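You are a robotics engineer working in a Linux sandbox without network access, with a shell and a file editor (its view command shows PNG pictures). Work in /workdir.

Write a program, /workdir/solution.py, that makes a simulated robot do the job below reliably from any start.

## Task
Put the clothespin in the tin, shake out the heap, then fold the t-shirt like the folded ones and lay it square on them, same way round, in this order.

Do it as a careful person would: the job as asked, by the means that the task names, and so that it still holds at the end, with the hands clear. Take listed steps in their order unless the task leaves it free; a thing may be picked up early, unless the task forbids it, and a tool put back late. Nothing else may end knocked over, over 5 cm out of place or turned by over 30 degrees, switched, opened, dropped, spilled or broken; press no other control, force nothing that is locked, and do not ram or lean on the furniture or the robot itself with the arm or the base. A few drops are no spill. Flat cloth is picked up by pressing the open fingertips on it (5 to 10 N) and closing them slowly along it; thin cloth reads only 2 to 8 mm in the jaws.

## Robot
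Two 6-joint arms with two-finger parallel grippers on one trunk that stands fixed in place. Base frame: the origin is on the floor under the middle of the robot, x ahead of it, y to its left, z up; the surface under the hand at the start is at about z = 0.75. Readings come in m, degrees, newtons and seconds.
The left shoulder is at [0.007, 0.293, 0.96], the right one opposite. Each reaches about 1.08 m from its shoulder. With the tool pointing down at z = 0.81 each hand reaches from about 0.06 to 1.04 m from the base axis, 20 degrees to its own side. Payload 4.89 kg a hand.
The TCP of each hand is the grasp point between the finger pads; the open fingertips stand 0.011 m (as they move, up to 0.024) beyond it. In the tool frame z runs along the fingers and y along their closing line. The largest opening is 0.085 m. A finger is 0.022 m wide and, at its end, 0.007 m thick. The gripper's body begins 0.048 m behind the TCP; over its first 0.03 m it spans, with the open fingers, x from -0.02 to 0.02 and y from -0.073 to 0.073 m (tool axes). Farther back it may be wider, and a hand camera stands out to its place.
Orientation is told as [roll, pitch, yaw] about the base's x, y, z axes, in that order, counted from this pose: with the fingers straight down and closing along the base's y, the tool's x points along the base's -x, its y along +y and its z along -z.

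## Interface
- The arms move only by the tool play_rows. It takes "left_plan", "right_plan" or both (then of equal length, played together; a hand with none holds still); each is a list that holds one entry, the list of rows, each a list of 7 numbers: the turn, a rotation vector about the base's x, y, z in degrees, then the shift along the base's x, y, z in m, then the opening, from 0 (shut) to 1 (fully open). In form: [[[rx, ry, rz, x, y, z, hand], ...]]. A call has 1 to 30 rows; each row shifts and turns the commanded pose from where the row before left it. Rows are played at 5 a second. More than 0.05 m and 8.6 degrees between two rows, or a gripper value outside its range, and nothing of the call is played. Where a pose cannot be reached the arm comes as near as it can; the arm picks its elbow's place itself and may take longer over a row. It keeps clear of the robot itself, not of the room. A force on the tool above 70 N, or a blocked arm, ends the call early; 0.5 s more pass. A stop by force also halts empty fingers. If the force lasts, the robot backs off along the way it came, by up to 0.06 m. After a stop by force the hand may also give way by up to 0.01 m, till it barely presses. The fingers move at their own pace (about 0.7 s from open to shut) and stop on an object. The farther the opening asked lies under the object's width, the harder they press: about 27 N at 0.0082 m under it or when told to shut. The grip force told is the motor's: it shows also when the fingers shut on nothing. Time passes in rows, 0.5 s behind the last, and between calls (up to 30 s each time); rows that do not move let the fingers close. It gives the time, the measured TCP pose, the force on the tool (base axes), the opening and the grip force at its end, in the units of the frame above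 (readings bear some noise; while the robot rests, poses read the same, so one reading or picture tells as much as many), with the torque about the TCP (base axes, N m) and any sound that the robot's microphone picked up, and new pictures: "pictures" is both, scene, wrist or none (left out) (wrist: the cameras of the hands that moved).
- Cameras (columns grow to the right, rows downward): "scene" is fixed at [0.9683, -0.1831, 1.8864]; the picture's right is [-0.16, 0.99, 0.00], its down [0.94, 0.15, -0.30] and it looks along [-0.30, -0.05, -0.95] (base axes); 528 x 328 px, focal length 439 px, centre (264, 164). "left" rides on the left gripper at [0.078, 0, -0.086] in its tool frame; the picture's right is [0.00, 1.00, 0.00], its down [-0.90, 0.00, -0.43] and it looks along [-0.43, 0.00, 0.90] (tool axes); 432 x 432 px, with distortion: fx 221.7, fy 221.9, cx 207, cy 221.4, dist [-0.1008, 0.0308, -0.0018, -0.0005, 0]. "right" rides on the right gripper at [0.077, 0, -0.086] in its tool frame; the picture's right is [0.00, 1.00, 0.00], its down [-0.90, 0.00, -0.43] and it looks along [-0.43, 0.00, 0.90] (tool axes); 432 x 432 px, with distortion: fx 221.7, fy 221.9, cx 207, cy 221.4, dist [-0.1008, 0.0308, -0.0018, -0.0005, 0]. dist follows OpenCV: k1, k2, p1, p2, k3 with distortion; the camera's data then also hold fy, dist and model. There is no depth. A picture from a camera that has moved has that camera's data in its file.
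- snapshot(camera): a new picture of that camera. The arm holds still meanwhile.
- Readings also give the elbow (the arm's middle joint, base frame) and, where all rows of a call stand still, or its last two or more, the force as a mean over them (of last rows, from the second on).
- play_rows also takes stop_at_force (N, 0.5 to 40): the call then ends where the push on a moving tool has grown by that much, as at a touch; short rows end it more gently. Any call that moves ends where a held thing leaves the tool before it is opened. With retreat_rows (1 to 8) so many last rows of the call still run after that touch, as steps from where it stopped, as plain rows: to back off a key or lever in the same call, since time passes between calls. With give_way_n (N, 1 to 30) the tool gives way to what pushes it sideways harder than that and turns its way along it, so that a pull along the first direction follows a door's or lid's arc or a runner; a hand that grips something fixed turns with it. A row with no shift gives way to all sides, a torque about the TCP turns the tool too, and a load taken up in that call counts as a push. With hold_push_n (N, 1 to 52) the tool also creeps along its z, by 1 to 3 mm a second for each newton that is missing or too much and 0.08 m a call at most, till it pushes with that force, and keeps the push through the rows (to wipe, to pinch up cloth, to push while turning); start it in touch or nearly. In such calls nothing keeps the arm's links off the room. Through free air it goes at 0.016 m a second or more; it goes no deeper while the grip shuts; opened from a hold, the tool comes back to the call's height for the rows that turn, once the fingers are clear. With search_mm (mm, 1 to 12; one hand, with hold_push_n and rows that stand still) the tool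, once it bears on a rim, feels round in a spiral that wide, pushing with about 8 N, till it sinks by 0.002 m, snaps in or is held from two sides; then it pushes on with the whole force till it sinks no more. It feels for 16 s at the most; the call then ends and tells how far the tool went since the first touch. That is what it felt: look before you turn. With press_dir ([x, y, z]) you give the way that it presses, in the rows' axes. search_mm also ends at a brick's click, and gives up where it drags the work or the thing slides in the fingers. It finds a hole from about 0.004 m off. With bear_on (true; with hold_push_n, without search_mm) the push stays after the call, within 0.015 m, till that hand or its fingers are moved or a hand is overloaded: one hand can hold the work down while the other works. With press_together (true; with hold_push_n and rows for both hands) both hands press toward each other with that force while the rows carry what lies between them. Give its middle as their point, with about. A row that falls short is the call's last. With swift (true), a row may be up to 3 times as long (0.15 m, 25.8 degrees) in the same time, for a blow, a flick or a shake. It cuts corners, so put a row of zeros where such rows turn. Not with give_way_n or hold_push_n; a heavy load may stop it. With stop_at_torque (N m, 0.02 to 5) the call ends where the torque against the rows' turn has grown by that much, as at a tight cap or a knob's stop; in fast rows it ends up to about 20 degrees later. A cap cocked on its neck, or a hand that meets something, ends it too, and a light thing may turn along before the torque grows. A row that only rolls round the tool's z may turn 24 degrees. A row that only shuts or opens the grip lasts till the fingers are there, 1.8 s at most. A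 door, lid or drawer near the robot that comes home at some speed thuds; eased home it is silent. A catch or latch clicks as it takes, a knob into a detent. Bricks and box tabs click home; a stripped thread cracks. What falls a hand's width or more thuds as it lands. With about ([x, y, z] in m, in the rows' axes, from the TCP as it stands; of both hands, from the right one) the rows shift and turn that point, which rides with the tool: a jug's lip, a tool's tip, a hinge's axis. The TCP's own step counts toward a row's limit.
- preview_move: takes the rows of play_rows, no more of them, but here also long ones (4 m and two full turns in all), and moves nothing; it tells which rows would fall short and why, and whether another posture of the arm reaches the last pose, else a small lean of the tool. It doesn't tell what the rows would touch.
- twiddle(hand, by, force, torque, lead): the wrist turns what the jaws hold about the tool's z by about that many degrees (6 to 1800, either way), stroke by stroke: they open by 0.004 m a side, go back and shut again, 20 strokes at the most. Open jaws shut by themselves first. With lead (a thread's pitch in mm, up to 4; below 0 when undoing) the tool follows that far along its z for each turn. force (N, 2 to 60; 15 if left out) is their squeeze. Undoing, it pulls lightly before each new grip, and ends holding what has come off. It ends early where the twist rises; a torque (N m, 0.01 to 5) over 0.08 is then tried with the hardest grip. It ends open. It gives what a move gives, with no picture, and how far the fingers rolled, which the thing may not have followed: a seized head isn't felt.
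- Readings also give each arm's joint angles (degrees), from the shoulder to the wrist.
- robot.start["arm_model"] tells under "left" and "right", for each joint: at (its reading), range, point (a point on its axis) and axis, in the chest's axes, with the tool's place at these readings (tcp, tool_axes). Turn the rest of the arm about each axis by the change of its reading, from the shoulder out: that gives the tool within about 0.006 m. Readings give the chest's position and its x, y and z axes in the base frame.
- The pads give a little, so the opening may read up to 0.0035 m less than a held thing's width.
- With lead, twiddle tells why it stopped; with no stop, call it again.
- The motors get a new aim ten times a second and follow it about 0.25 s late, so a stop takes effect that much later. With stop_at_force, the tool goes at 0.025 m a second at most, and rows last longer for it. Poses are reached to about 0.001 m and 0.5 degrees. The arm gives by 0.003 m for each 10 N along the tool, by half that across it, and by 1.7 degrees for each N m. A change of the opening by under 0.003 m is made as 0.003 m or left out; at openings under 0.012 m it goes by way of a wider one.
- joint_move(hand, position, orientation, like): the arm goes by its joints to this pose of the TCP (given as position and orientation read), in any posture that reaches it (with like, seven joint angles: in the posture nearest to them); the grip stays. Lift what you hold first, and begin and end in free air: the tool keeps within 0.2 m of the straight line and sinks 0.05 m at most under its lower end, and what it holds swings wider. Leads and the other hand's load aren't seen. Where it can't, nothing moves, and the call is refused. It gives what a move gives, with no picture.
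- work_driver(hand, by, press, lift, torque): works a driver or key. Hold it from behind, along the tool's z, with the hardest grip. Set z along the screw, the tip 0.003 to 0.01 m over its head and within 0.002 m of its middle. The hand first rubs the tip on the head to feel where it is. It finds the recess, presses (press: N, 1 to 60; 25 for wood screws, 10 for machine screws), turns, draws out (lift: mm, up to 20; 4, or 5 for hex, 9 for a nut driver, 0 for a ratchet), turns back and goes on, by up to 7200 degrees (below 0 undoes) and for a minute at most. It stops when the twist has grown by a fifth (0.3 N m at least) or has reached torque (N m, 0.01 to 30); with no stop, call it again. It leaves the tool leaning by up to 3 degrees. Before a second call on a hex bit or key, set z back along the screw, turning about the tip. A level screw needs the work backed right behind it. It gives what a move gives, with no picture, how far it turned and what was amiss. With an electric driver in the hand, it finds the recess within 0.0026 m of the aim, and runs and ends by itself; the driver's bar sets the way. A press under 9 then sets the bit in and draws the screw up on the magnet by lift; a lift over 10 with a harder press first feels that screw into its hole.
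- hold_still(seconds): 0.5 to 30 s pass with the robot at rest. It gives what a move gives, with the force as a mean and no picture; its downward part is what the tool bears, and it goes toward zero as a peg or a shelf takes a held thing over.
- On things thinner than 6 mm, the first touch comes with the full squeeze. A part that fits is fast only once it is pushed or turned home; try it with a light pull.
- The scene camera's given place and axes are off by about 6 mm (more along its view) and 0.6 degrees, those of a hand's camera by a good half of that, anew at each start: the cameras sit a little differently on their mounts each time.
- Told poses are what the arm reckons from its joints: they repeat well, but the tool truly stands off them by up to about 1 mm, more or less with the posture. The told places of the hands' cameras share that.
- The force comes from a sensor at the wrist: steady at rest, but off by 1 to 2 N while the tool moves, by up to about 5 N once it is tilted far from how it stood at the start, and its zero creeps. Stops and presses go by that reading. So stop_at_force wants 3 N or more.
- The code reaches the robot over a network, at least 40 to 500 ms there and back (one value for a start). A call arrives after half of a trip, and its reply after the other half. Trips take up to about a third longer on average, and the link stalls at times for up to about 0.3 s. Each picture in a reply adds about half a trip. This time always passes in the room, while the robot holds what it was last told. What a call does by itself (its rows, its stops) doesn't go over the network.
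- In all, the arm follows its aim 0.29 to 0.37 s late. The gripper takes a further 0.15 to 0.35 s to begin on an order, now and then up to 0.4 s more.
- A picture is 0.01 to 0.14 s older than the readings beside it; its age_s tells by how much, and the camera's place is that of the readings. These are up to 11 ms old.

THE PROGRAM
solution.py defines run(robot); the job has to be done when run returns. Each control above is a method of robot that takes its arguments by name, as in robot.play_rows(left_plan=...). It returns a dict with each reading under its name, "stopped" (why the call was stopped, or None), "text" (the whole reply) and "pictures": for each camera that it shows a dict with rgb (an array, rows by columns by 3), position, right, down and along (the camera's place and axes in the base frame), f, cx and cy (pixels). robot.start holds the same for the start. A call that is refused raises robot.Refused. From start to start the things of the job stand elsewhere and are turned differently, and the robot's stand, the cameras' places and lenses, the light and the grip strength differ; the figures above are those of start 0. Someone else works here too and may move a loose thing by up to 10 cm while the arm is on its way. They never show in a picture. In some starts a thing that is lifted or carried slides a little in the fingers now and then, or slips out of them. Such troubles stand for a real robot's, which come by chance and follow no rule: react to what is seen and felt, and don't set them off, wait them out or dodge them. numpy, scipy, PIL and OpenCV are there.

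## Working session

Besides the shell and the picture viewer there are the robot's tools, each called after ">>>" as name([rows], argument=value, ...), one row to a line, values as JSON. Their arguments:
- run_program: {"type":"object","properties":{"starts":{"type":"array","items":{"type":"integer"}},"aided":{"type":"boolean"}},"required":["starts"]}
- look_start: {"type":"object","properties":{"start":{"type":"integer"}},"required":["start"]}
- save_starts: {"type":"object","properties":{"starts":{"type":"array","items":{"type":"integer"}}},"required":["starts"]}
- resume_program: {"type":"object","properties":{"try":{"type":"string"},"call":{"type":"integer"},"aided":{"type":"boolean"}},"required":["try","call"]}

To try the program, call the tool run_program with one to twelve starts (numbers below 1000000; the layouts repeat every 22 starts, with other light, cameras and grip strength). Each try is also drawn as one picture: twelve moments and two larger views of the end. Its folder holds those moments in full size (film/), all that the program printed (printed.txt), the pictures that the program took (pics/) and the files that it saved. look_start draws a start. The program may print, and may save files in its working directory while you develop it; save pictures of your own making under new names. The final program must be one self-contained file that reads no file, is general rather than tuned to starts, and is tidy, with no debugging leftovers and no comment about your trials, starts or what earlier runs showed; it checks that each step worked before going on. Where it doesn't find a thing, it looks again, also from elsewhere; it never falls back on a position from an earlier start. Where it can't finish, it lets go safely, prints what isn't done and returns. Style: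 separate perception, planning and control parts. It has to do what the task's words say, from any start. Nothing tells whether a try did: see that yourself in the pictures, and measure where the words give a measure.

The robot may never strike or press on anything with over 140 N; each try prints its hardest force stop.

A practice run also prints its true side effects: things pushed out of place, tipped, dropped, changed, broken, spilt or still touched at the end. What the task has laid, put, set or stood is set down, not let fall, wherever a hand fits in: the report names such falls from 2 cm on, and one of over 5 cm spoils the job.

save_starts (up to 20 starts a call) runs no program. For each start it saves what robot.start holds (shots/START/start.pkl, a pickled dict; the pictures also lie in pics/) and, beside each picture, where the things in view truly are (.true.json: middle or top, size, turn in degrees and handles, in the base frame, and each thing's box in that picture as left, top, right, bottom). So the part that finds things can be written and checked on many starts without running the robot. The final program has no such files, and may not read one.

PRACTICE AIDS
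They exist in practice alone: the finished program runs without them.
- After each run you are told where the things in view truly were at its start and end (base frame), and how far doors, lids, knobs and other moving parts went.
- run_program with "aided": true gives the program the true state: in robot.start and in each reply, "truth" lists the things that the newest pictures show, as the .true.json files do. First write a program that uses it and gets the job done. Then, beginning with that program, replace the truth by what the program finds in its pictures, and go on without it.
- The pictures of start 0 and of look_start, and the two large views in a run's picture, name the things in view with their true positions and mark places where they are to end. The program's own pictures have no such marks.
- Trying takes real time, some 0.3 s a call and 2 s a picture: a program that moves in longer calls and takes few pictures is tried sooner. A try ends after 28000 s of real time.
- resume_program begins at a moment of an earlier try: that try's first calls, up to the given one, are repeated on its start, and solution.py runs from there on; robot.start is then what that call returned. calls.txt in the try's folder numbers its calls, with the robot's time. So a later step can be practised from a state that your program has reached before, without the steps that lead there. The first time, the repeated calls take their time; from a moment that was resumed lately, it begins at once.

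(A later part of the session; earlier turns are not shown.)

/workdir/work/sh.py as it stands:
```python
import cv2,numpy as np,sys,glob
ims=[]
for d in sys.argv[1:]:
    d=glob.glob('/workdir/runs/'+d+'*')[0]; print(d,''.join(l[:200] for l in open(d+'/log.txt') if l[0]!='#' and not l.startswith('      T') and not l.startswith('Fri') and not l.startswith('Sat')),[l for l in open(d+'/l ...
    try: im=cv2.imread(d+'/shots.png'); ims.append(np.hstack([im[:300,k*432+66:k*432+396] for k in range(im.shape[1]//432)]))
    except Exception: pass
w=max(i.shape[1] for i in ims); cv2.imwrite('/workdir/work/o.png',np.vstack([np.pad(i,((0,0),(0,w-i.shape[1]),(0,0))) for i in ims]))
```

```bash
cd /workdir/work && python3 sh.py 035 >/dev/null; cut -c1-190 ../runs/035*/log.txt | grep -v "T clo\|T tin\|T fol"
```

```text
Fri Dec 25 19:24:07 2026
  * variant shk(arms,[V,H,IO])
#1 93.1 w20 n13 shk<<module><run<launch L [0.507, 0.113, 1.203] [0, 0, 0] F[0.1, -1.7, -0.4] o0.0029 R [0.508, -0.359, 1.203] [2, 1, 0] F[-0.5, 1.1, -0.7] o0.0021 
      T blue t-shirt [[0.523, -0.228, 0.901], [0.506, -0.053, 0.947], [0.513, 0.113, 1.175], [0.513, -0.346, 1.163]] neck [0.506, -0.105, 1.078] open 0.17 top 1.202 box [[0.525, -0.359, 1.18
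#2 snapshot {'camera': 'scene'} shk<<module><run<launch
      T blue t-shirt [[0.523, -0.228, 0.903], [0.509, -0.056, 0.949], [0.513, 0.114, 1.175], [0.513, -0.346, 1.163]] neck [0.505, -0.104, 1.08] open 0.17 top 1.202 box [[0.524, -0.359, 1.186
#3 97.6 w25 n13 shk<<module><run<launch L [0.506, 0.114, 1.204] [0, 0, 0] F[0.1, -2.1, -0.3] o0.0029 R [0.506, -0.358, 1.204] [2, 1, 0] F[-0.7, 1.3, 0.1] o0.0021 
      T blue t-shirt [[0.444, -0.221, 0.908], [0.518, 0.064, 0.917], [0.512, 0.114, 1.176], [0.51, -0.347, 1.164]] neck [0.493, -0.105, 1.084] open 0.17 top 1.203 box [[0.523, -0.358, 1.187]
#4 snapshot {'camera': 'scene'} shk<<module><run<launch
      T blue t-shirt [[0.46, -0.24, 0.903], [0.474, 0.063, 0.924], [0.513, 0.114, 1.175], [0.512, -0.348, 1.164]] neck [0.499, -0.105, 1.083] open 0.18 top 1.202 box [[0.524, -0.359, 1.187],
#5 101.9 w23 n12 shk<<module><run<launch L [0.507, 0.113, 1.203] [0, 0, 0] F[-0.2, -2.0, -0.1] o0.0029 R [0.508, -0.358, 1.203] [2, 1, 0] F[-0.6, 2.6, -0.9] o0.0021 
      T blue t-shirt [[0.518, -0.245, 0.895], [0.51, 0.057, 0.913], [0.513, 0.113, 1.176], [0.512, -0.347, 1.162]] neck [0.498, -0.105, 1.082] open 0.17 top 1.202 box [[0.524, -0.359, 1.187]
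#6 snapshot {'camera': 'scene'} shk<<module><run<launch
      T blue t-shirt [[0.524, -0.245, 0.895], [0.524, 0.062, 0.913], [0.513, 0.113, 1.176], [0.512, -0.347, 1.162]] neck [0.496, -0.105, 1.083] open 0.17 top 1.202 box [[0.524, -0.359, 1.187
#7 106.8 w27 n15 carry<shk<<module> L [0.728, 0.114, 0.793] [0, 0, 0] F[-0.5, -1.6, 0.5] o0.0029 R [0.727, -0.358, 0.794] [2, 1, 0] F[-0.4, 2.1, 0.0] o0.0021 
      T blue t-shirt [[0.466, -0.25, 0.752], [0.488, 0.07, 0.754], [0.734, 0.114, 0.766], [0.727, -0.345, 0.755]] neck [0.645, -0.102, 0.76] open 0.64 top 0.792 box [[0.751, 0.116, 0.776], [
#8 109.1 w11 n6 shk<<module><run L [0.757, 0.114, 0.891] [0, 0, 0] F[0.0, 0.2, -0.1] o0.0400 R [0.758, -0.359, 0.892] [2, 1, 0] F[-0.8, 0.2, -1.4] o0.0400 
      T blue t-shirt [[0.477, -0.25, 0.752], [0.488, 0.072, 0.753], [0.731, 0.115, 0.751], [0.739, -0.324, 0.756]] neck [0.645, -0.094, 0.756] open 0.67 top 0.785 box [[0.751, -0.338, 0.761]
#9 112.9 w4 n9 travel<look<shk L [0.521, 0.43, 1.061] [0, 0, 0] F[-0.3, 0.1, 0.0] o0.0853 R [0.668, -0.121, 1.155] [0, 7, 0] F[-0.5, 0.2, -1.0] o0.0853 
#10 snapshot {'camera': 'right'} view<look<shk<<module>
END Fri Dec 25 19:26:11 2026 wall 124
```

View /workdir/work/o.png

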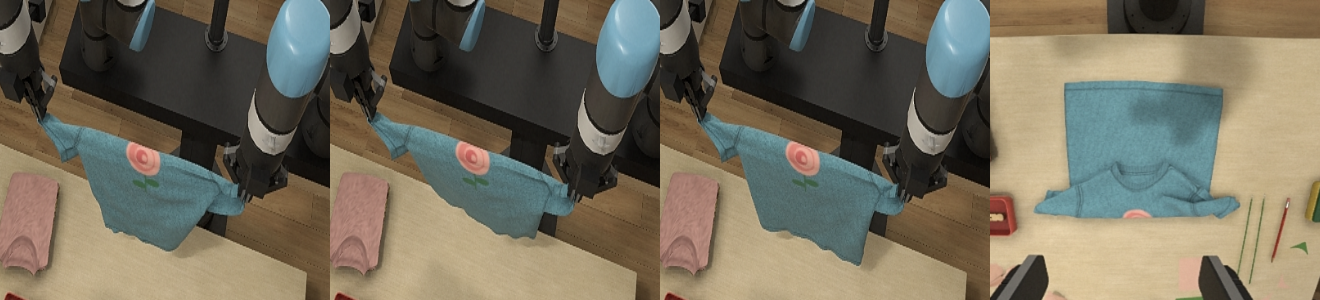

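```bash
cd /workdir && wc -l work/sol.py && sed -n 1,420p work/sol.py
```

```text
1115 work/sol.py
"""Put the clothespin in the tin, shake out the heap, fold the t-shirt and lay it on the pile.

Perception lays the hand cameras' pictures out on the table and measures things there.
Planning turns those measures into routes of the fingertips that both arms can follow.
Control plays the routes and checks the grips. The job, at the end, ties the three together.
Lengths are in metres, angles in degrees, all in the base frame.
"""
import functools
import heapq
import itertools
from collections import namedtuple

import cv2
import numpy as np
from scipy.spatial.transform import Rotation

TABLE = 0.75
OPEN = 0.085
SIDE = {"left": 1, "right": -1}
OTHER = {"left": "right", "right": "left"}


class Trouble(Exception):
    """A step did not work out."""


def wrap(angle, period=360):
    return (angle + period / 2) % period - period / 2


def toward(angle):
    return np.array([np.cos(np.radians(angle)), np.sin(np.radians(angle))])


def heading(vector):
    vector = np.asarray(vector)
    return np.degrees(np.arctan2(vector[..., 1], vector[..., 0]))


def distance(a, b):
    return np.linalg.norm(np.asarray(a) - b, axis=-1)


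class Axes(namedtuple("Axes", "origin angle")):
    """A frame on the table: s runs along the angle and v to the left of it."""

    def at(self, s, v=0.0):
        return self.origin + s * toward(self.angle) + v * toward(self.angle + 90)

    def local(self, points):
        offset = np.asarray(points) - self.origin
        return offset @ toward(self.angle), offset @ toward(self.angle + 90)


Box = namedtuple("Box", "centre angle length width")


# ---------------------------------------------------------------------------------- perception

class View:
    """A hand camera's picture as log brightness, redness and blueness relative to the table."""

    OPEN_FINGERS = [(0, 310), (50, 300), (105, 245), (135, 245), (140, 290), (115, 350),
                    (125, 360), (285, 360), (297, 350), (272, 290), (275, 245), (305, 245),
                    (365, 300), (432, 315), (432, 432), (0, 432)]
    ANY_FINGERS = [(0, 310), (105, 238), (305, 238), (432, 315), (432, 432), (0, 432)]

    def __init__(self, picture, opening):
        self.picture = picture
        logs = np.log(cv2.GaussianBlur(picture["rgb"].astype(np.float32), (0, 0), 0.8) + 4)
        red, green, blue = np.moveaxis(logs, 2, 0)
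        tones = np.dstack([logs.mean(2), red - green, blue - green])
        fingers = self.OPEN_FINGERS if opening > OPEN - 0.004 else self.ANY_FINGERS
        self.clear = cv2.fillPoly(np.ones(red.shape, np.uint8), [np.array(fingers)], 0)
        pale = tones[(self.clear > 0) & (abs(tones[..., 1] - 0.1) < 0.16)
                     & (abs(tones[..., 2] + 0.19) < 0.19)]
        if len(pale) < 100:
            raise Trouble("the camera does not see the table")
        bright = pale[pale[:, 0] > np.percentile(pale[:, 0], 90) - 0.25]
        self.tones = tones - np.median(bright, 0)

    def pixels(self, points):
        camera = self.picture
        offset = points - np.asarray(camera["position"])
        depth = np.maximum(offset @ np.asarray(camera["along"]), 1e-3)
        x = offset @ np.asarray(camera["right"]) / depth
        y = offset @ np.asarray(camera["down"]) / depth
        k1, k2, p1, p2, k3 = camera["dist"]
        r2 = np.minimum(x * x + y * y, 4)
        scale = 1 + r2 * (k1 + r2 * (k2 + r2 * k3))
        x, y = (x * scale + 2 * p1 * x * y + p2 * (r2 + 2 * x * x),
                y * scale + 2 * p2 * x * y + p1 * (r2 + 2 * y * y))
        return ((camera["cx"] + camera["f"] * x).astype(np.float32),
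                (camera["cy"] + camera["fy"] * y).astype(np.float32))


class Chart:
    """A view laid out on a level square of the given half size, at a height over the table."""

    def __init__(self, view, centre, half, height=0.002, step=0.002):
        self.step = step
        ticks = np.arange(-half, half, step)
        self.xy = np.stack(np.meshgrid(centre[0] + ticks, centre[1] + ticks, indexing="ij"), -1)
        level = np.full(self.xy.shape[:2], TABLE + height)
        columns, rows = view.pixels(np.dstack([self.xy, level]))
        self.seen = cv2.remap(view.clear, columns, rows, cv2.INTER_NEAREST) > 0
        tones = cv2.remap(view.tones, columns, rows, cv2.INTER_LINEAR,
                          borderMode=cv2.BORDER_REPLICATE)
        self.light, self.red, self.blue = np.moveaxis(tones, 2, 0)

    def disc(self, size):
        return cv2.getStructuringElement(cv2.MORPH_ELLIPSE, (int(size / self.step) | 1,) * 2)

    def morph(self, mask, operation, size):
        return cv2.morphologyEx(mask.astype(np.uint8), operation, self.disc(size)) > 0

    def against_surroundings(self, tone, size=0.06):
        coarse = np.clip(128 + 100 * tone, 0, 255).astype(np.uint8)
        return tone - (cv2.medianBlur(coarse, int(size / self.step) | 1) - 127.5) / 100

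    def table(self):
        return self.seen & (self.light > -0.9) & (np.hypot(self.red, self.blue) < 0.13)

    def shirt(self):
        return self.seen & (self.blue - self.red > 0.33) & (self.red < -0.15)

    def pile(self):
        return (self.seen & (self.red + self.blue > 0.17) & (self.red > 0.05) & (self.red < 0.42)
                & (self.blue > -0.02) & (self.light > -1.1))

    def tin(self):
        return self.seen & (self.red > 0.33) & (self.red + self.blue > 0.42)

    def vacant(self):
        """Bare table, or the shirt: no thing lies there, not even a thin or a pale one."""
        tone = cv2.GaussianBlur(self.light + 2 * self.red, (0, 0), 0.002 / self.step)
        thin = cv2.morphologyEx(tone, cv2.MORPH_BLACKHAT, self.disc(0.014)) > 0.08
        cloth = sum(self.blobs(self.shirt(), 0.005), np.zeros(thin.shape))
        return (self.table() & (self.red + self.blue < 0.1) & ~thin
                | self.morph(cloth, cv2.MORPH_DILATE, 0.04))

    def blobs(self, mask, least_area):
        """The mask's connected parts with their holes filled, the largest first."""
        contours, _ = cv2.findContours(mask.astype(np.uint8), cv2.RETR_EXTERNAL,
                                       cv2.CHAIN_APPROX_SIMPLE)
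        for contour in sorted(contours, key=cv2.contourArea, reverse=True):
            if cv2.contourArea(contour) * self.step ** 2 >= least_area:
                yield cv2.drawContours(np.zeros(mask.shape, np.uint8), [contour], 0, 1, -1) > 0

    def whole(self, blob):
        return self.seen[self.morph(blob, cv2.MORPH_DILATE, 0.012)].all()

    def on_table(self, blob, share):
        ring = (self.morph(blob, cv2.MORPH_DILATE, 0.05) & self.seen
                & ~self.morph(blob, cv2.MORPH_DILATE, 0.02))
        return ring.any() and self.table()[ring].mean() > share

    def box(self, blob):
        centre, (a, b), angle = cv2.minAreaRect(self.xy[blob].astype(np.float32))
        return Box(np.array(centre), angle if a > b else angle + 90, max(a, b), min(a, b))


def find_peg(view, near, half):
    chart = Chart(view, near, half, 0.01)
    warm = chart.seen & (chart.against_surroundings(chart.red - chart.blue) > 0.085)
    for blob in chart.blobs(chart.morph(warm, cv2.MORPH_CLOSE, 0.008), 0.0005):
        box = chart.box(blob)
        if (0.06 < box.length < 0.11 and 0.011 < box.width < 0.04 and chart.whole(blob)
                and 0 < chart.red[blob].mean() < 0.125 and -0.22 < chart.blue[blob].mean() < -0.04
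                and chart.light[blob].mean() > -0.85 and chart.on_table(blob, 0.55)):
            points = chart.xy[blob]
            axis = np.linalg.eigh(np.cov(points.T))[1][:, 1]
            return box._replace(angle=heading(axis))
    return None


def find_tin(view, near, half):
    chart = Chart(view, near, half, 0.03)
    for blob in chart.blobs(chart.morph(chart.tin(), cv2.MORPH_CLOSE, 0.008), 0.006):
        box = chart.box(blob)
        if (0.1 < box.length < 0.17 and 0.07 < box.width < 0.13 and chart.whole(blob)
                and chart.on_table(blob, 0.3)):
            return box
    return None


def shows_peg_in(view, tin):
    chart = Chart(view, tin.centre, 0.08, 0.018, 0.001)
    s, v = Axes(tin.centre, tin.angle).local(chart.xy)
    inside = chart.seen & (abs(s) < tin.length / 2 - 0.012) & (abs(v) < tin.width / 2 - 0.012)
    wood = inside & (chart.red < 0.3) & (chart.blue < 0.02) & (chart.light > -1.1)
    return wood.sum() * chart.step ** 2 > 0.0004


def find_pile(view, near, half, height=0.035):
    """The top folded shirt; the box's angle points to its collar."""
    chart = Chart(view, near, half, height)
    for blob in chart.blobs(chart.morph(chart.pile(), cv2.MORPH_OPEN, 0.012), 0.022):
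        box = chart.box(blob)
        if box.length < 0.3 and chart.whole(blob) and chart.on_table(blob, 0.3):
            box = fit_box(chart.xy[blob], box.angle)
            s, v = Axes(box.centre, box.angle).local(chart.xy)
            seams = np.maximum(-chart.against_surroundings(chart.light, 0.02), 0)
            seams[~blob] = 0.1
            middle = (abs(v) < 0.25 * box.width) & (abs(s) < box.length / 2 - 0.006)
            ahead, behind = (seams[middle & (way * s > 0.2 * box.length)].mean() for way in (1, -1))
            return box._replace(angle=wrap(box.angle + (0 if ahead > behind else 180)))
    return None


def find_shirt(view, near, half, height=0.002):
    """The points that the shirt covers, or None unless all of it is in view."""
    chart = Chart(view, near, half, height, 0.003)
    for blob in chart.blobs(chart.shirt(), 0.02):
        if chart.whole(blob) and chart.on_table(blob, 0.15):
            return chart.xy[blob]
    return None


def edges_across(s, v, stations):
    """The least and the greatest v of the points at each station of s."""
    cuts = [v[abs(s - station) < 0.005] for station in stations]
    return np.array([(cut.min(), cut.max()) if len(cut) else (np.nan, np.nan) for cut in cuts]).T


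def fit_box(points, angle, part=(0.1, 0.9)):
    """The box whose long sides follow the outline over the given part of its length."""
    axes = Axes(points.mean(0), angle)
    for _ in range(2):
        s, v = axes.local(points)
        stations = s.min() + np.ptp(s) * np.linspace(*part, 16)
        low, high = edges_across(s, v, stations)
        middle = (low + high) / 2
        slope = np.nanmedian((middle[8:] - middle[:8]) / (stations[8:] - stations[:8]))
        axes = Axes(axes.at(0, np.nanmedian(middle - slope * stations)),
                    axes.angle + np.degrees(np.arctan(slope)))
    width = np.nanmedian(high - low)
    s, v = axes.local(points)
    low, high = edges_across(v, s, width * np.linspace(-0.42, 0.42, 15))
    start, end = np.nanpercentile(low, 25), np.nanpercentile(high, 75)
    return Box(axes.at((start + end) / 2), axes.angle, end - start, width)


def outermost(points, angle):
    reach = points @ toward(angle)
    return points[reach > reach.max() - 0.002].mean(0)


def corner_heading(points, corner):
    return heading(corner - points[distance(points, corner) < 0.035].mean(0))


def far_ends(points):
    """The two points of the outline that lie farthest apart."""
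    hull = cv2.convexHull(points.astype(np.float32))[:, 0]
    spans = distance(hull[:, None], hull)
    return hull[list(np.unravel_index(spans.argmax(), spans.shape))].astype(float)


def find_hem(points):
    """Axes in the middle of the hem, if one end of the outline is square and as wide as a hem."""
    depth, best = 0.09, (0.88, None)
    for angle in range(0, 360, 2):
        s, v = Axes(np.zeros(2), angle).local(points)
        band = v[s < np.percentile(s, 0.5) + depth]
        width = np.ptp(np.percentile(band, [0.5, 99.5]))
        fill = len(band) * 0.003 ** 2 / (depth * width)
        if 0.26 < width < 0.36 and fill > best[0]:
            best = (fill, angle)
    if best[1] is None:
        return None
    left, right = (outermost(points[points @ toward(best[1]) < (points @ toward(best[1])).min()
                                    + depth], best[1] + side * 135) for side in (1, -1))
    return Axes((left + right) / 2, best[1]), left, right


def shows_print(view, points):
    chart = Chart(view, points.mean(0), 0.3, step=0.003)
    cloth = next(chart.blobs(chart.shirt(), 0.012))
    inner = chart.morph(cloth, cv2.MORPH_ERODE, 0.02)
    return (inner & (chart.red > 0.1)).sum() * chart.step ** 2 > 0.001


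def shows_edge(view, grip):
    """Whether the cloth still lies where the grip expects it: under it, and not beyond."""
    chart = Chart(view, grip.point, 0.09, grip.thickness)
    s, v = Axes(grip.point, grip.heading).local(chart.xy)
    line = chart.seen & (abs(v) < 0.004)
    under = ~chart.table()[line & (abs(s) < 0.008)]
    beyond = chart.shirt()[line & (abs(s - grip.depth - 0.03) < 0.008)]
    return under.sum() >= 0.3 * len(under) and beyond.sum() <= 0.7 * len(beyond)


class Floorplan:
    """How much each spot of the table is in the way of the shirt: 1 on things and off the table."""

    def __init__(self, views, centre):
        free, nearest = False, np.inf
        for view in views:
            chart = Chart(view, centre, 0.6, 0.0)
            camera = view.picture["position"]
            far = np.hypot(distance(chart.xy, camera[:2]), camera[2] - TABLE)
            closer = chart.morph(chart.seen, cv2.MORPH_ERODE, 0.02) & (far < nearest)
            free, nearest = np.where(closer, chart.vacant(), free), np.where(closer, far, nearest)
        room = cv2.distanceTransform(free.astype(np.uint8), cv2.DIST_L2, 5)[::4, ::4] * chart.step
        self.xy, self.step = chart.xy[::4, ::4], 4 * chart.step
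        self.crowding = np.clip(1 - room / 0.035, 0, 1) ** 2

    def overlap(self, outline, angle):
        """For each spot, the crowded area under the outline (s, v) laid there at this angle."""
        corners = np.array([Axes(np.zeros(2), angle).at(s, v) for s, v in outline]) / self.step
        half = int(abs(corners).max()) + 1
        stamp = cv2.fillPoly(np.zeros((2 * half + 1,) * 2, np.float32),
                             [np.round(corners[:, ::-1] + half).astype(np.int32)], 1)
        free = cv2.filter2D(1 - self.crowding, -1, stamp, borderType=cv2.BORDER_CONSTANT)
        return (stamp.sum() - free) * self.step ** 2


# ------------------------------------------------------------------------------------ planning
# A pose is an array: the point between the fingertips (x, y, z), the hand's yaw, the lean of
# the fingers as a level vector (two numbers), and the opening.

YAW, LEAN, GAP = 3, slice(4, 6), 6
DOWN = Rotation.from_matrix(np.diag([-1.0, 1.0, -1.0]))
CAMERA = np.array([0.078, 0, -0.086])
CLEAR = 0.15


def pose(xy, height, yaw=0.0, lean=(0, 0), gap=OPEN):
    return np.array([xy[0], xy[1], TABLE + height, yaw, lean[0], lean[1], gap], float)


def moved(start, shift=(0, 0), up=0.0, gap=None):
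    result = start + [shift[0], shift[1], up, 0, 0, 0, 0]
    if gap is not None:
        result[..., GAP] = gap
    return result


def raised(start, gap=None):
    return moved(start, up=max(0, TABLE + CLEAR - start[2]), gap=gap)


def tip_lead(gap):
    """How far the fingertips stand beyond the TCP; they swing forward as they shut."""
    link = 0.05715
    return 0.024 - link + np.sqrt(link ** 2 - (gap / 2 - 0.0055) ** 2)


def tool_frames(poses):
    """The TCP positions and the rotations of an array of poses."""
    zero = np.zeros(len(poses))
    tilt = Rotation.from_rotvec(np.c_[poses[:, 5], -poses[:, 4], zero], degrees=True)
    turns = tilt * Rotation.from_rotvec(np.c_[zero, zero, poses[:, YAW]], degrees=True) * DOWN
    return poses[:, :3] - turns.apply([0, 0, 1]) * tip_lead(poses[:, GAP:]), turns


def arm_base(hand):
    return np.array([0.06, 0.42 * SIDE[hand]])


def unwound(hand, xy, yaw):
    """The same yaw, counted within the turn that the wrist has there."""
    ahead = heading(np.asarray(xy) - arm_base(hand))
    return ahead + wrap(yaw - ahead)


class Postures:
    """How an arm stands at each of an array of poses."""

    UPPER, FORE, OFFSET, WRIST, HAND = 0.425, 0.3922, 0.134, 0.0997, 0.2423

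    def __init__(self, hand, poses):
        side, up = SIDE[hand], np.array([0, 0, 1.0])
        tcp, turns = tool_frames(poses)
        x, y, z = np.moveaxis(turns.as_matrix(), 2, 0)
        base = np.append(arm_base(hand), 0.96)
        wrist = tcp - self.HAND * z
        radius = np.maximum(distance(wrist[:, :2], base[:2]), self.OFFSET)
        swing = np.radians(heading(wrist - base)) + side * np.arcsin(self.OFFSET / radius)
        ahead = np.c_[np.cos(swing), np.sin(swing), np.zeros(len(poses))]
        inward = side * np.cross(ahead, up)
        link = side * np.cross(inward, z)
        link /= np.linalg.norm(link, axis=1, keepdims=True)
        knuckle = wrist - self.WRIST * link
        out, rise = ((knuckle - base) * ahead).sum(1), knuckle[:, 2] - base[2]
        stretch = np.hypot(out, rise)
        cosine = (stretch ** 2 + self.UPPER ** 2 - self.FORE ** 2) / (2 * stretch * self.UPPER)
        shoulder = np.arctan2(out, rise) - np.arccos(np.clip(cosine, -1, 1))
        elbow = base + self.UPPER * (np.sin(shoulder)[:, None] * ahead
                                     + np.cos(shoulder)[:, None] * up)
        self.roll = np.degrees(np.arctan2((np.cross(link, x) * z).sum(1), -(link * x).sum(1)))
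        aside, camera = self.OFFSET * inward, tcp + 0.075 * x - 0.095 * z
        base = base + 0 * tcp
        self.limbs = [(base - 0.12 * up, base, 0.07, 3), (base, base + aside, 0.065, 3),
                      (base + aside, elbow + aside, 0.06, 8), (elbow, knuckle - aside, 0.05, 8),
                      (knuckle - aside, knuckle, 0.05, 3), (knuckle, wrist, 0.05, 3),
                      (wrist, tcp - 0.07 * z, 0.045, 5), (camera, camera, 0.03, 1),
                      (tcp - 0.04 * (z + y), tcp - 0.04 * (z - y), 0.025, 2)]
        lowest = np.minimum(knuckle[:, 2] - 0.07, camera[:, 2] - 0.038)
        lowest = np.minimum(lowest, tcp[:, 2] - 0.04 * (z[:, 2] + abs(y[:, 2])) - 0.025)
        rearmost = np.minimum(tcp[:, 0] - 0.04 * z[:, 0] - 0.05 * abs(y[:, 0]), wrist[:, 0] + 0.06)
        self.at_trunk = (rearmost < 0.18) & (abs(tcp[:, 1]) < 0.3)
        self.fits = ((stretch > 0.185) & (stretch < 0.81) & (shoulder > np.radians(-25))
                     & (distance(tcp[:, :2], base[:, :2]) > 0.24) & (abs(self.roll) < 168)
                     & (lowest > TABLE) & ~self.at_trunk)

    def balls(self):
        centres = [a + (b - a) * t for a, b, _, n in self.limbs for t in np.linspace(0, 1, n)]
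        return np.stack(centres, 1), np.array([r for _, _, r, n in self.limbs for _ in range(n)])


def clearance(one, other):
    """The least room between two arms that go through their postures together."""
    (a, radii_a), (b, radii_b) = one.balls, other.balls
    return (distance(a[:, :, None], b[:, None]) - radii_a[:, None] - radii_b).min()


def eased(hand, poses):
```

```bash
cd /workdir && sed -n 420,800p work/sol.py
```

```text
def eased(hand, poses):
    """The poses, leant outward or inward as little as brings them in reach; None if none does."""
    poses = np.array(poses, float)
    postures = Postures(hand, poses)
    short = ~postures.fits
    if short.any():
        outward = poses[short, :2] - arm_base(hand)
        radius = np.linalg.norm(outward, axis=1, keepdims=True)
        utmost = outward / radius * np.where(radius > 0.55, 72, -45)
        utmost[postures.at_trunk[short]] = (-40, 0)
        shares = np.linspace(0, 1, 37)[:, None, None]
        trials = np.repeat(poses[None, short], len(shares), 0)
        trials[..., LEAN] += shares * (utmost - trials[..., LEAN])
        fits = Postures(hand, trials.reshape(-1, 7)).fits.reshape(len(shares), -1)
        if not fits.any(0).all():
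            return None
        poses[short] = trials[fits.argmax(0), np.arange(short.sum())]
    return poses if (abs(np.diff(Postures(hand, poses).roll)) < 180).all() else None


def nudged(hand, poses):
    """The poses eased into reach, or as they are if that cannot be done."""
    within = eased(hand, poses)
    return np.array(poses) if within is None else within


def straight(start, end, count):
    return start + (end - start) * np.linspace(0, 1, count + 1)[1:, None]


def plan_travel(now, goals):
    """Routes through free air to the goals: up, across and down, if need be one arm at a time."""
    def route(hand, end):
        start = now[hand]
        high = [raised(start), raised(end)]
        if distance(start[:2], end[:2]) < 0.04:
            high = [start, end]
        return np.vstack([high[0], straight(high[0], high[1], 8), end])

    routes = {hand: eased(hand, route(hand, goals[hand])) if hand in goals
              else np.tile(now[hand], (10, 1)) for hand in SIDE}
    if any(r is None for r in routes.values()):
        return None
    for first in (None, "left", "right"):
        trial = routes if first is None else {
            hand: np.vstack([r, np.tile(r[-1], (10, 1))] if hand == first
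                            else [np.tile(now[hand], (10, 1)), r]) for hand, r in routes.items()}
        if clearance(*(Postures(hand, trial[hand]) for hand in SIDE)) > 0.003:
            return {hand: trial[hand] for hand in goals}
    return None


def rest_pose(hand, clear_of=None):
    """A place to wait, out of the way of work at the given spot."""
    y = 0.4 if clear_of is None else max(0.3, SIDE[hand] * clear_of[1] + 0.55)
    return pose((0.52, SIDE[hand] * y), 0.3)


def plan_look(target, height, hands=SIDE):
    """A hand and a pose whose camera looks at the target from as nearly above as it reaches."""
    options = []
    for hand in hands:
        outward = toward(heading(target - arm_base(hand)))
        shifts = np.arange(-0.3, 0.45, 0.02)
        poses = np.array([pose(target - shift * outward, height, 0, outward * np.degrees(
            np.arctan2(shift, height)) - [7, 0]) for shift in shifts])
        poses[:, :3] += tool_frames(poses)[1].apply([0, 0, tip_lead(OPEN)] - CAMERA)
        cost = abs(shifts) + 0.1 * distance(target, arm_base(hand))
        options += [(c, hand, p) for c, p, fits in zip(cost, poses, Postures(hand, poses).fits)
                    if fits]
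    if not options:
        raise Trouble("no camera gets a view of the spot")
    return min(options, key=lambda option: option[0])[1:]


def strain(hand, spots):
    """How awkward the spots are for a hand: too far, or too near a shoulder or the trunk."""
    own, other = distance(spots, arm_base(hand)), distance(spots, arm_base(OTHER[hand]))
    excesses = ((own - 0.9) / 0.1, (0.36 - own) / 0.06, (0.3 - other) / 0.06,
                (0.26 - spots[..., 0]) / 0.05)
    return sum(np.maximum(excess, 0) ** 3 for excess in excesses)


def choose_site(floorplan, half_outline, pairs, ahead):
    """Where to lay the hem: the outline on free table, and each pair of spots easy to reach."""
    outline = half_outline + [(s, -v) for s, v in reversed(half_outline)]
    sites = []
    for turn in range(-30, 31, 5):
        axes = Axes(floorplan.xy, ahead + turn)
        cost = floorplan.overlap(outline, axes.angle) / 0.0005 + (turn / 20) ** 2
        for first, second in pairs:
            cost = cost + np.minimum(*(
                np.max([strain(hand, axes.at(*spot)) for spot in first], 0)
                + np.max([strain(OTHER[hand], axes.at(*spot)) for spot in second], 0)
                for hand in SIDE))
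        best = np.unravel_index(cost.argmin(), cost.shape)
        sites.append((cost[best], Axes(floorplan.xy[best], axes.angle)))
    return [site for _, site in sorted(sites, key=lambda site: site[0])]


# A grip: the inner finger stands at the point, which lies `depth` inside the cloth's edge; the
# outer one starts beyond the edge, in the way of the heading, or turned from it by one of turns.
Grip = namedtuple("Grip", "point heading depth turns thickness", defaults=((0,), 0.0))
# A route: where the fingertips take the pinched cloth. Its yaws are headings of the grip, and
# `keeps` tells for each pose how much of the grip's turn is added to them.
Route = namedtuple("Route", "poses keeps")
Move = namedtuple("Move", "grip hover touch shut carry leave")

PINCH_LEANS = (0, 10, -10, 20, -20, 28, -28, 35, -35, 42, -42, 48, -48)


def leaving(carry, gap):
    """The fingers open while they draw on along the last step, so that the pinch falls flat."""
    way = toward(heading(carry[-1] - carry[-2]))
    return [moved(carry[-1], s * way, up, gap) for s, up in
            ((0.003, 0.002), (0.006, 0.003), (0.01, 0.004), (0.03, 0.035), (0.03, 0.1))]


def pinch_options(hand, grip, route):
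    """The ways in which a hand can pinch at the grip and follow the route, with their costs."""
    choices = sorted(((turn / 25) ** 2 + (lean / 25) ** 2 + 2 * (1 - slant), turn, lean, flip, slant)
                     for turn in grip.turns for lean in PINCH_LEANS for flip in (90, -90)
                     for slant in ((1, 0) if route.poses[:, LEAN].any() else (1,)))
    gap = grip.depth + 0.016
    for cost, turn, lean, flip, slant in choices:
        outward = grip.heading + turn
        yaw = unwound(hand, grip.point, outward + flip)
        height = grip.thickness + 0.011 * abs(np.sin(np.radians(lean)))
        shut = pose(grip.point, height, yaw, lean * toward(outward + 90), 0)
        touch = moved(shut, toward(outward) * gap / 2, gap=gap)
        if not Postures(hand, np.array([touch, shut])).fits.all():
            continue
        carry = route.poses.copy()
        carry[:, YAW] += yaw - outward + turn * route.keeps
        carry[:, LEAN] *= slant
        carry[:, LEAN] += shut[LEAN] * np.maximum(1 - np.arange(1, len(carry) + 1) / 6, 0)[:, None]
        leave = leaving(carry, grip.depth + 0.003)
        poses = eased(hand, [moved(touch, up=0.08), touch, shut, *carry, *leave])
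        if poses is not None:
            move = Move(grip, poses[0], touch, shut, poses[3:-len(leave)], poses[-len(leave):])
            cost += (distance(move.carry[:, LEAN], carry[:, LEAN]).max() / 50) ** 2
            yield cost, move, Postures(hand, poses)


def plan_pinches(tasks, orders=None, count=8):
    """Shares out one or two (grip, route) tasks; yields (cost, {hand: move}), the best first."""
    def shared(order):
        bias = sum(0.3 * distance(task[0].point, arm_base(h)) for h, task in zip(order, tasks))
        options = [list(itertools.islice(pinch_options(hand, *task), 50))
                   for hand, task in zip(order, tasks)]
        for choice in sorted(itertools.product(*options), key=lambda c: sum(o[0] for o in c)):
            costs, moves, postures = zip(*choice)
            if len(moves) == 1 or clearance(*postures) > 0.005:
                yield bias + sum(costs), dict(zip(order, moves))

    orders = orders or itertools.permutations(SIDE, len(tasks))
    return itertools.islice(heapq.merge(*map(shared, orders), key=lambda plan: plan[0]), count)


def fold_route(grip, crease, landing):
    """An arc that takes the grip over to its mirror image; the crease's s points to the grip."""
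    radius, along = crease.local(grip.point)
    shares = np.linspace(0, 1, 7)[1:]
    poses = [pose(crease.at(radius * np.cos(np.pi * t), along),
                  0.004 + (landing - 0.004) * t + 0.75 * radius * np.sin(np.pi * t),
                  grip.heading, 30 * t * toward(crease.angle), 0) for t in shares]
    return Route(np.array(poses), 1 - 2 * shares)


def lay_route(grip, site, v, outward, profile, slack=0.0):
    """Up from the grip, then along the site through the profile's (s, height, lean)."""
    yaw = grip.heading + wrap(outward - grip.heading)
    poses = [pose(site.at(s, v), height, yaw, lean * toward(site.angle), 0)
             for s, height, lean in profile]
    poses[0][:2] = site.at(profile[0][0], v - np.sign(v) * slack / 2)
    lift = pose(grip.point, 0.06, grip.heading, gap=0)
    rise = straight(lift, poses[0], 4)[:3]
    rise[:, 2] += (poses[0][2] - lift[2]) * np.array([0.2, 0.25, 0.2])
    return Route(np.vstack([lift, rise, poses]), np.r_[1, 0.75, 0.5, 0.25, np.zeros(len(poses))])


HANG = 4    # the pose of a lay route at which the cloth hangs free

# The shirt is laid out twice. Hung from the sleeves and drawn forward, it shows its hem;
# hung from the hem and drawn back, it lies flat. Outlines and spots are (s, v) from the hem.
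SLEEVE_SPAN = 0.4
SLEEVE_PROFILE = [(0.0, 0.43, 0), (-0.1, 0.33, 0), (-0.09, 0.26, 0), (0.07, 0.07, 0),
                  (0.22, 0.02, 0)]
SLEEVE_OUTLINE = [(-0.08, 0.17), (0.1, 0.17), (0.16, 0.235), (0.24, 0.235)]
SLEEVE_SPOTS = [([(-0.1, 0.2), (0.22, 0.2)], [(-0.1, -0.2), (0.22, -0.2)])]
FLAT_OUTLINE = [(-0.005, 0.165), (0.23, 0.165), (0.29, 0.225), (0.34, 0.22), (0.42, 0.15)]
FLAT_SPOTS = [([(0.03, 0.145), (0.4, 0.145)], [(0.03, -0.145), (0.4, -0.145)]),
              ([(0.03, 0.135)], [(0.31, 0.195), (0.31, -0.01)]),
              ([(0.03, -0.135)], [(0.31, -0.195), (0.31, 0.01)]),
              ([(0.39, 0.07), (-0.025, 0.07)], [(0.39, -0.07), (-0.025, -0.07)])]


def hem_profile(far):
    return [(0.3, 0.46, 0), (far, 0.42, 0), (0.33, 0.31, 0), (0.19, 0.17, 5), (0.1, 0.075, 15),
            (0.03, 0.014, 25)]


def corner_grip(points, corner, depth=0.036):
    outward = corner_heading(points, corner)
    return Grip(corner - depth * toward(outward), outward, depth, (0, 15, -15, 30, -30, 45, -45),
                0.002)


def plan_hang_by_ends(points, floorplan):
    """Both far ends of the cloth go up, and it is drawn out on the free part of the table."""
    grips = [corner_grip(points, end) for end in sorted(far_ends(points), key=lambda p: -p[1])]
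    slack = max(0.02, SLEEVE_SPAN - 0.04 - distance(grips[0].point, grips[1].point))
    for site in choose_site(floorplan, SLEEVE_OUTLINE, SLEEVE_SPOTS, 0)[:5]:
        tasks = [(grip, lay_route(grip, site, side * SLEEVE_SPAN / 2, site.angle + side * 90,
                                  SLEEVE_PROFILE, slack)) for grip, side in zip(grips, (1, -1))]
        yield from plan_pinches(tasks, [("left", "right")], 5)


def plan_tug(points, floorplan):
    """One hand pulls an end toward the free table, so that the other hand can get at it."""
    goal = choose_site(floorplan, SLEEVE_OUTLINE, SLEEVE_SPOTS, 0)[0].at(0.05)
    grip = corner_grip(points, min(far_ends(points), key=lambda end: distance(end, goal)))
    way = toward(heading(goal - grip.point))
    poses = [pose(grip.point + s * way, 0.02, grip.heading, gap=0) for s in (0.02, 0.1, 0.18)]
    return plan_pinches([(grip, Route(np.array(poses), np.ones(3)))])


def plan_hang_by_hem(hem, corners, face_up, floorplan):
    """The hem goes up by its corners, and the shirt is laid flat on its face."""
    grips = [Grip(corner + Axes(np.zeros(2), hem.angle).at(0.03, -side * 0.016), hem.angle + 180,
                  0.03, tuple(-side * turn for turn in (0, 15, 30, 45)))
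             for corner, side in zip(corners, (1, -1))]
    half = distance(grips[0].point, grips[1].point) / 2
    sides = (-1, 1) if face_up else (1, -1)
    for ahead in (0, 180):
        order = [("left" if side * toward(ahead)[0] > 0 else "right") for side in sides]
        for site in choose_site(floorplan, FLAT_OUTLINE, FLAT_SPOTS, ahead)[:5]:
            for far in (0.47, 0.44, 0.41, 0.38):
                outward = site.angle + (0 if face_up else 180)
                tasks = [(grip, lay_route(grip, site, side * half, outward, hem_profile(far), 0.02))
                         for grip, side in zip(grips, sides)]
                yield from plan_pinches(tasks, [order], 3)


def plan_side_fold(points, body, side, half_width):
    """What lies beyond the half width on this side of the body's axes is turned in."""
    crease = Axes(body.at(0, side * half_width), body.angle + side * 90)
    flap = points[crease.local(points)[0] > 0.012]
    corner, cuff = (outermost(flap, crease.angle + side * turn) for turn in (60, -15))
    inward, up = -toward(crease.angle), toward(body.angle)
    grips = [Grip(corner + 0.027 * inward + 0.022 * up, crease.angle, 0.027,
                  tuple(side * turn for turn in (0, 15, 30, 45, -15))),
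             Grip(cuff + 0.029 * inward, crease.angle, 0.029, (0, 15, -15, 30, -30))]
    if distance(corner, cuff) < 0.1:
        grips = grips[1:]
    tasks = [(grip, fold_route(grip, crease, 0.016)) for grip in grips]
    yield from plan_pinches(tasks)
    yield from plan_pinches(tasks[:1])


def plan_cross_fold(points, strip, length):
    """The shoulders go over onto the hem, so that the chest lies on top at this length."""
    axes = Axes(strip.centre, strip.angle)
    crease = Axes(axes.at(strip.length / 2 - length - 0.008), strip.angle)
    s, v = axes.local(points)

    def task(side):
        across = side * (strip.width / 2 - 0.022)
        top = s[abs(v - across) < 0.006].max()
        grip = Grip(axes.at(top - 0.028, across), strip.angle, 0.028,
                    tuple(side * turn for turn in (0, 15, 30, 45, 60)) if side else (0, 20, -20, 40, -40), 0.002)
        return grip, fold_route(grip, crease, 0.022)

    yield from plan_pinches([task(1), task(-1)], count=12)
    yield from plan_pinches([task(0)])


STACK_PROFILE = ((0.22, 0.068), (0.09, 0.068), (0.035, 0.04), (0, 0.022))


def plan_stacking(packet, pile, top):
    """One hand takes the packet by a side and, as a trailer is drawn, swings it the right way
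    round on the table and pulls it up onto the pile."""
    depth, drawbar, balance = 0.042, 0.14, -0.012
    source, target = Axes(packet.centre, packet.angle), Axes(pile.centre, pile.angle)
    side = np.sign(target.local(packet.centre)[1])
    start = pile.angle + wrap(packet.angle - side * 90 - pile.angle)
    end = pile.angle - side * 90
    grip = Grip(source.at(balance, -side * (packet.width / 2 - depth)), start, depth,
                (0, 10, -10, 20, -20, 30, -30), 0.002)
    lead = packet.width / 2 - depth + 0.008
    s, v = target.local(source.at(balance, side * (drawbar - lead)))
    clear = side * max(side * v, pile.width / 2 + 0.12 + drawbar)
    poses = []
    for t in np.linspace(0, 1, 9):
        axle = target.at(s + (balance - s) * t, v + (clear - v) * min(2 * t, 1))
        angle = start + (end - start) * t
        poses.append(pose(axle + drawbar * toward(angle), 0.022, angle, gap=0))
    for rest, height in STACK_PROFILE:
        poses.append(pose(target.at(balance, side * (rest - lead)), top + height, end,
                          10 * toward(end), 0))
    return plan_pinches([(grip, Route(np.array(poses), np.ones(len(poses))))])


def plan_peg(peg, tin):
    """A hand, its pose round the peg, and its pose with the peg lying along the tin."""
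    options = []
    for hand, flip, lean in itertools.product(SIDE, (0, 180), (0, 10, -10, 20, -20, 30, -30)):
        yaw = unwound(hand, peg.centre, peg.angle + flip)
        turn = wrap(tin.angle - yaw, 180)
        for twist in (turn, turn - np.sign(turn) * 180):
            take = pose(peg.centre, 0.003 + 0.011 * abs(np.sin(np.radians(lean))), yaw,
                        lean * toward(yaw), 0.05)
            put = pose(tin.centre, take[2] - TABLE + 0.006, yaw + twist,
                       lean * toward(yaw + twist), 0)
            path = np.vstack([take, straight(moved(take, up=0.06), moved(put, up=0.06), 4), put])
            postures = Postures(hand, path)
            if postures.fits.all() and (abs(np.diff(postures.roll)) < 180).all():
                cost = abs(lean) / 10 + abs(twist) / 90 + distance(tin.centre, arm_base(hand))
                options.append((cost + abs(yaw) / 200, hand, take, put))
    if not options:
        raise Trouble("no hand reaches both the clothespin and the tin")
    return min(options, key=lambda option: option[0])[1:]


# ------------------------------------------------------------------------------------- control

class Arms:
    """Plays routes on the robot and keeps track of where the hands were sent."""

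    def __init__(self, robot):
        self.robot = robot
        self.reply = robot.start
        self.sent = {hand: self.measured(hand, self.opening(hand)) for hand in SIDE}

    def opening(self, hand):
        return min(self.reply[hand + "_opening"], OPEN)

    def force(self, hand):
        return np.array(self.reply[hand + "_force"])

    def measured(self, hand, gap):
        turn = Rotation.from_euler("xyz", self.reply[hand + "_orientation"], degrees=True)
        along = turn.apply([0, 0, -1])
        lean = toward(heading(along)) * np.degrees(np.arccos(np.clip(-along[2], -1, 1)))
        level = Rotation.from_rotvec([-lean[1], lean[0], 0], degrees=True) * turn
        tip = self.reply[hand + "_position"] + along * tip_lead(gap)
        yaw = unwound(hand, tip[:2], heading(level.apply([1, 0, 0])))
        return np.r_[tip, yaw, lean, gap]

    def view(self, hand):
        picture = self.robot.snapshot(camera=hand)["pictures"][hand]
        return View(picture, self.opening(hand))

    def rows(self, routes, step, turn):
        """Each hand's poses from where it was sent, cut into steps, and the rows between them."""
        paths = {hand: [self.sent[hand]] for hand in routes}
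        for stage in zip(*routes.values()):
            changes = [abs(end - paths[hand][-1]) for hand, end in zip(routes, stage)]
            angle = max(np.linalg.norm(change[3:6]) for change in changes)
            shift = max(np.linalg.norm(change[:3]) + 0.2 * change[GAP] for change in changes)
            count = max(1, int(np.ceil(max(angle / turn, (shift + 0.0004 * angle) / step))))
            for hand, end in zip(routes, stage):
                paths[hand].extend(straight(paths[hand][-1], end, count))
        rows = {}
        for hand, path in paths.items():
            path = np.array(path)
            tcp, turns = tool_frames(path)
            rows[hand] = np.c_[(turns[1:] * turns[:-1].inv()).as_rotvec(degrees=True),
                               np.diff(tcp, axis=0), np.clip(path[1:, GAP] / OPEN, 0, 1)]
        return paths, rows

    def first_in_reach(self, plans):
        """The first plan that the robot's own preview finds nothing wrong with, or None."""
        for _, moves in plans:
            routes = {hand: [rest_pose(hand), move.hover, move.shut, *move.carry, *move.leave[-2:]]
                      for hand, move in moves.items()}
            for hand, route in list(routes.items()):
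                away = rest_pose(OTHER[hand], route[-1])
                routes.setdefault(OTHER[hand], [rest_pose(OTHER[hand])] + [away] * len(route[1:]))
            rows = self.rows(routes, 1.0, 150)[1]
```

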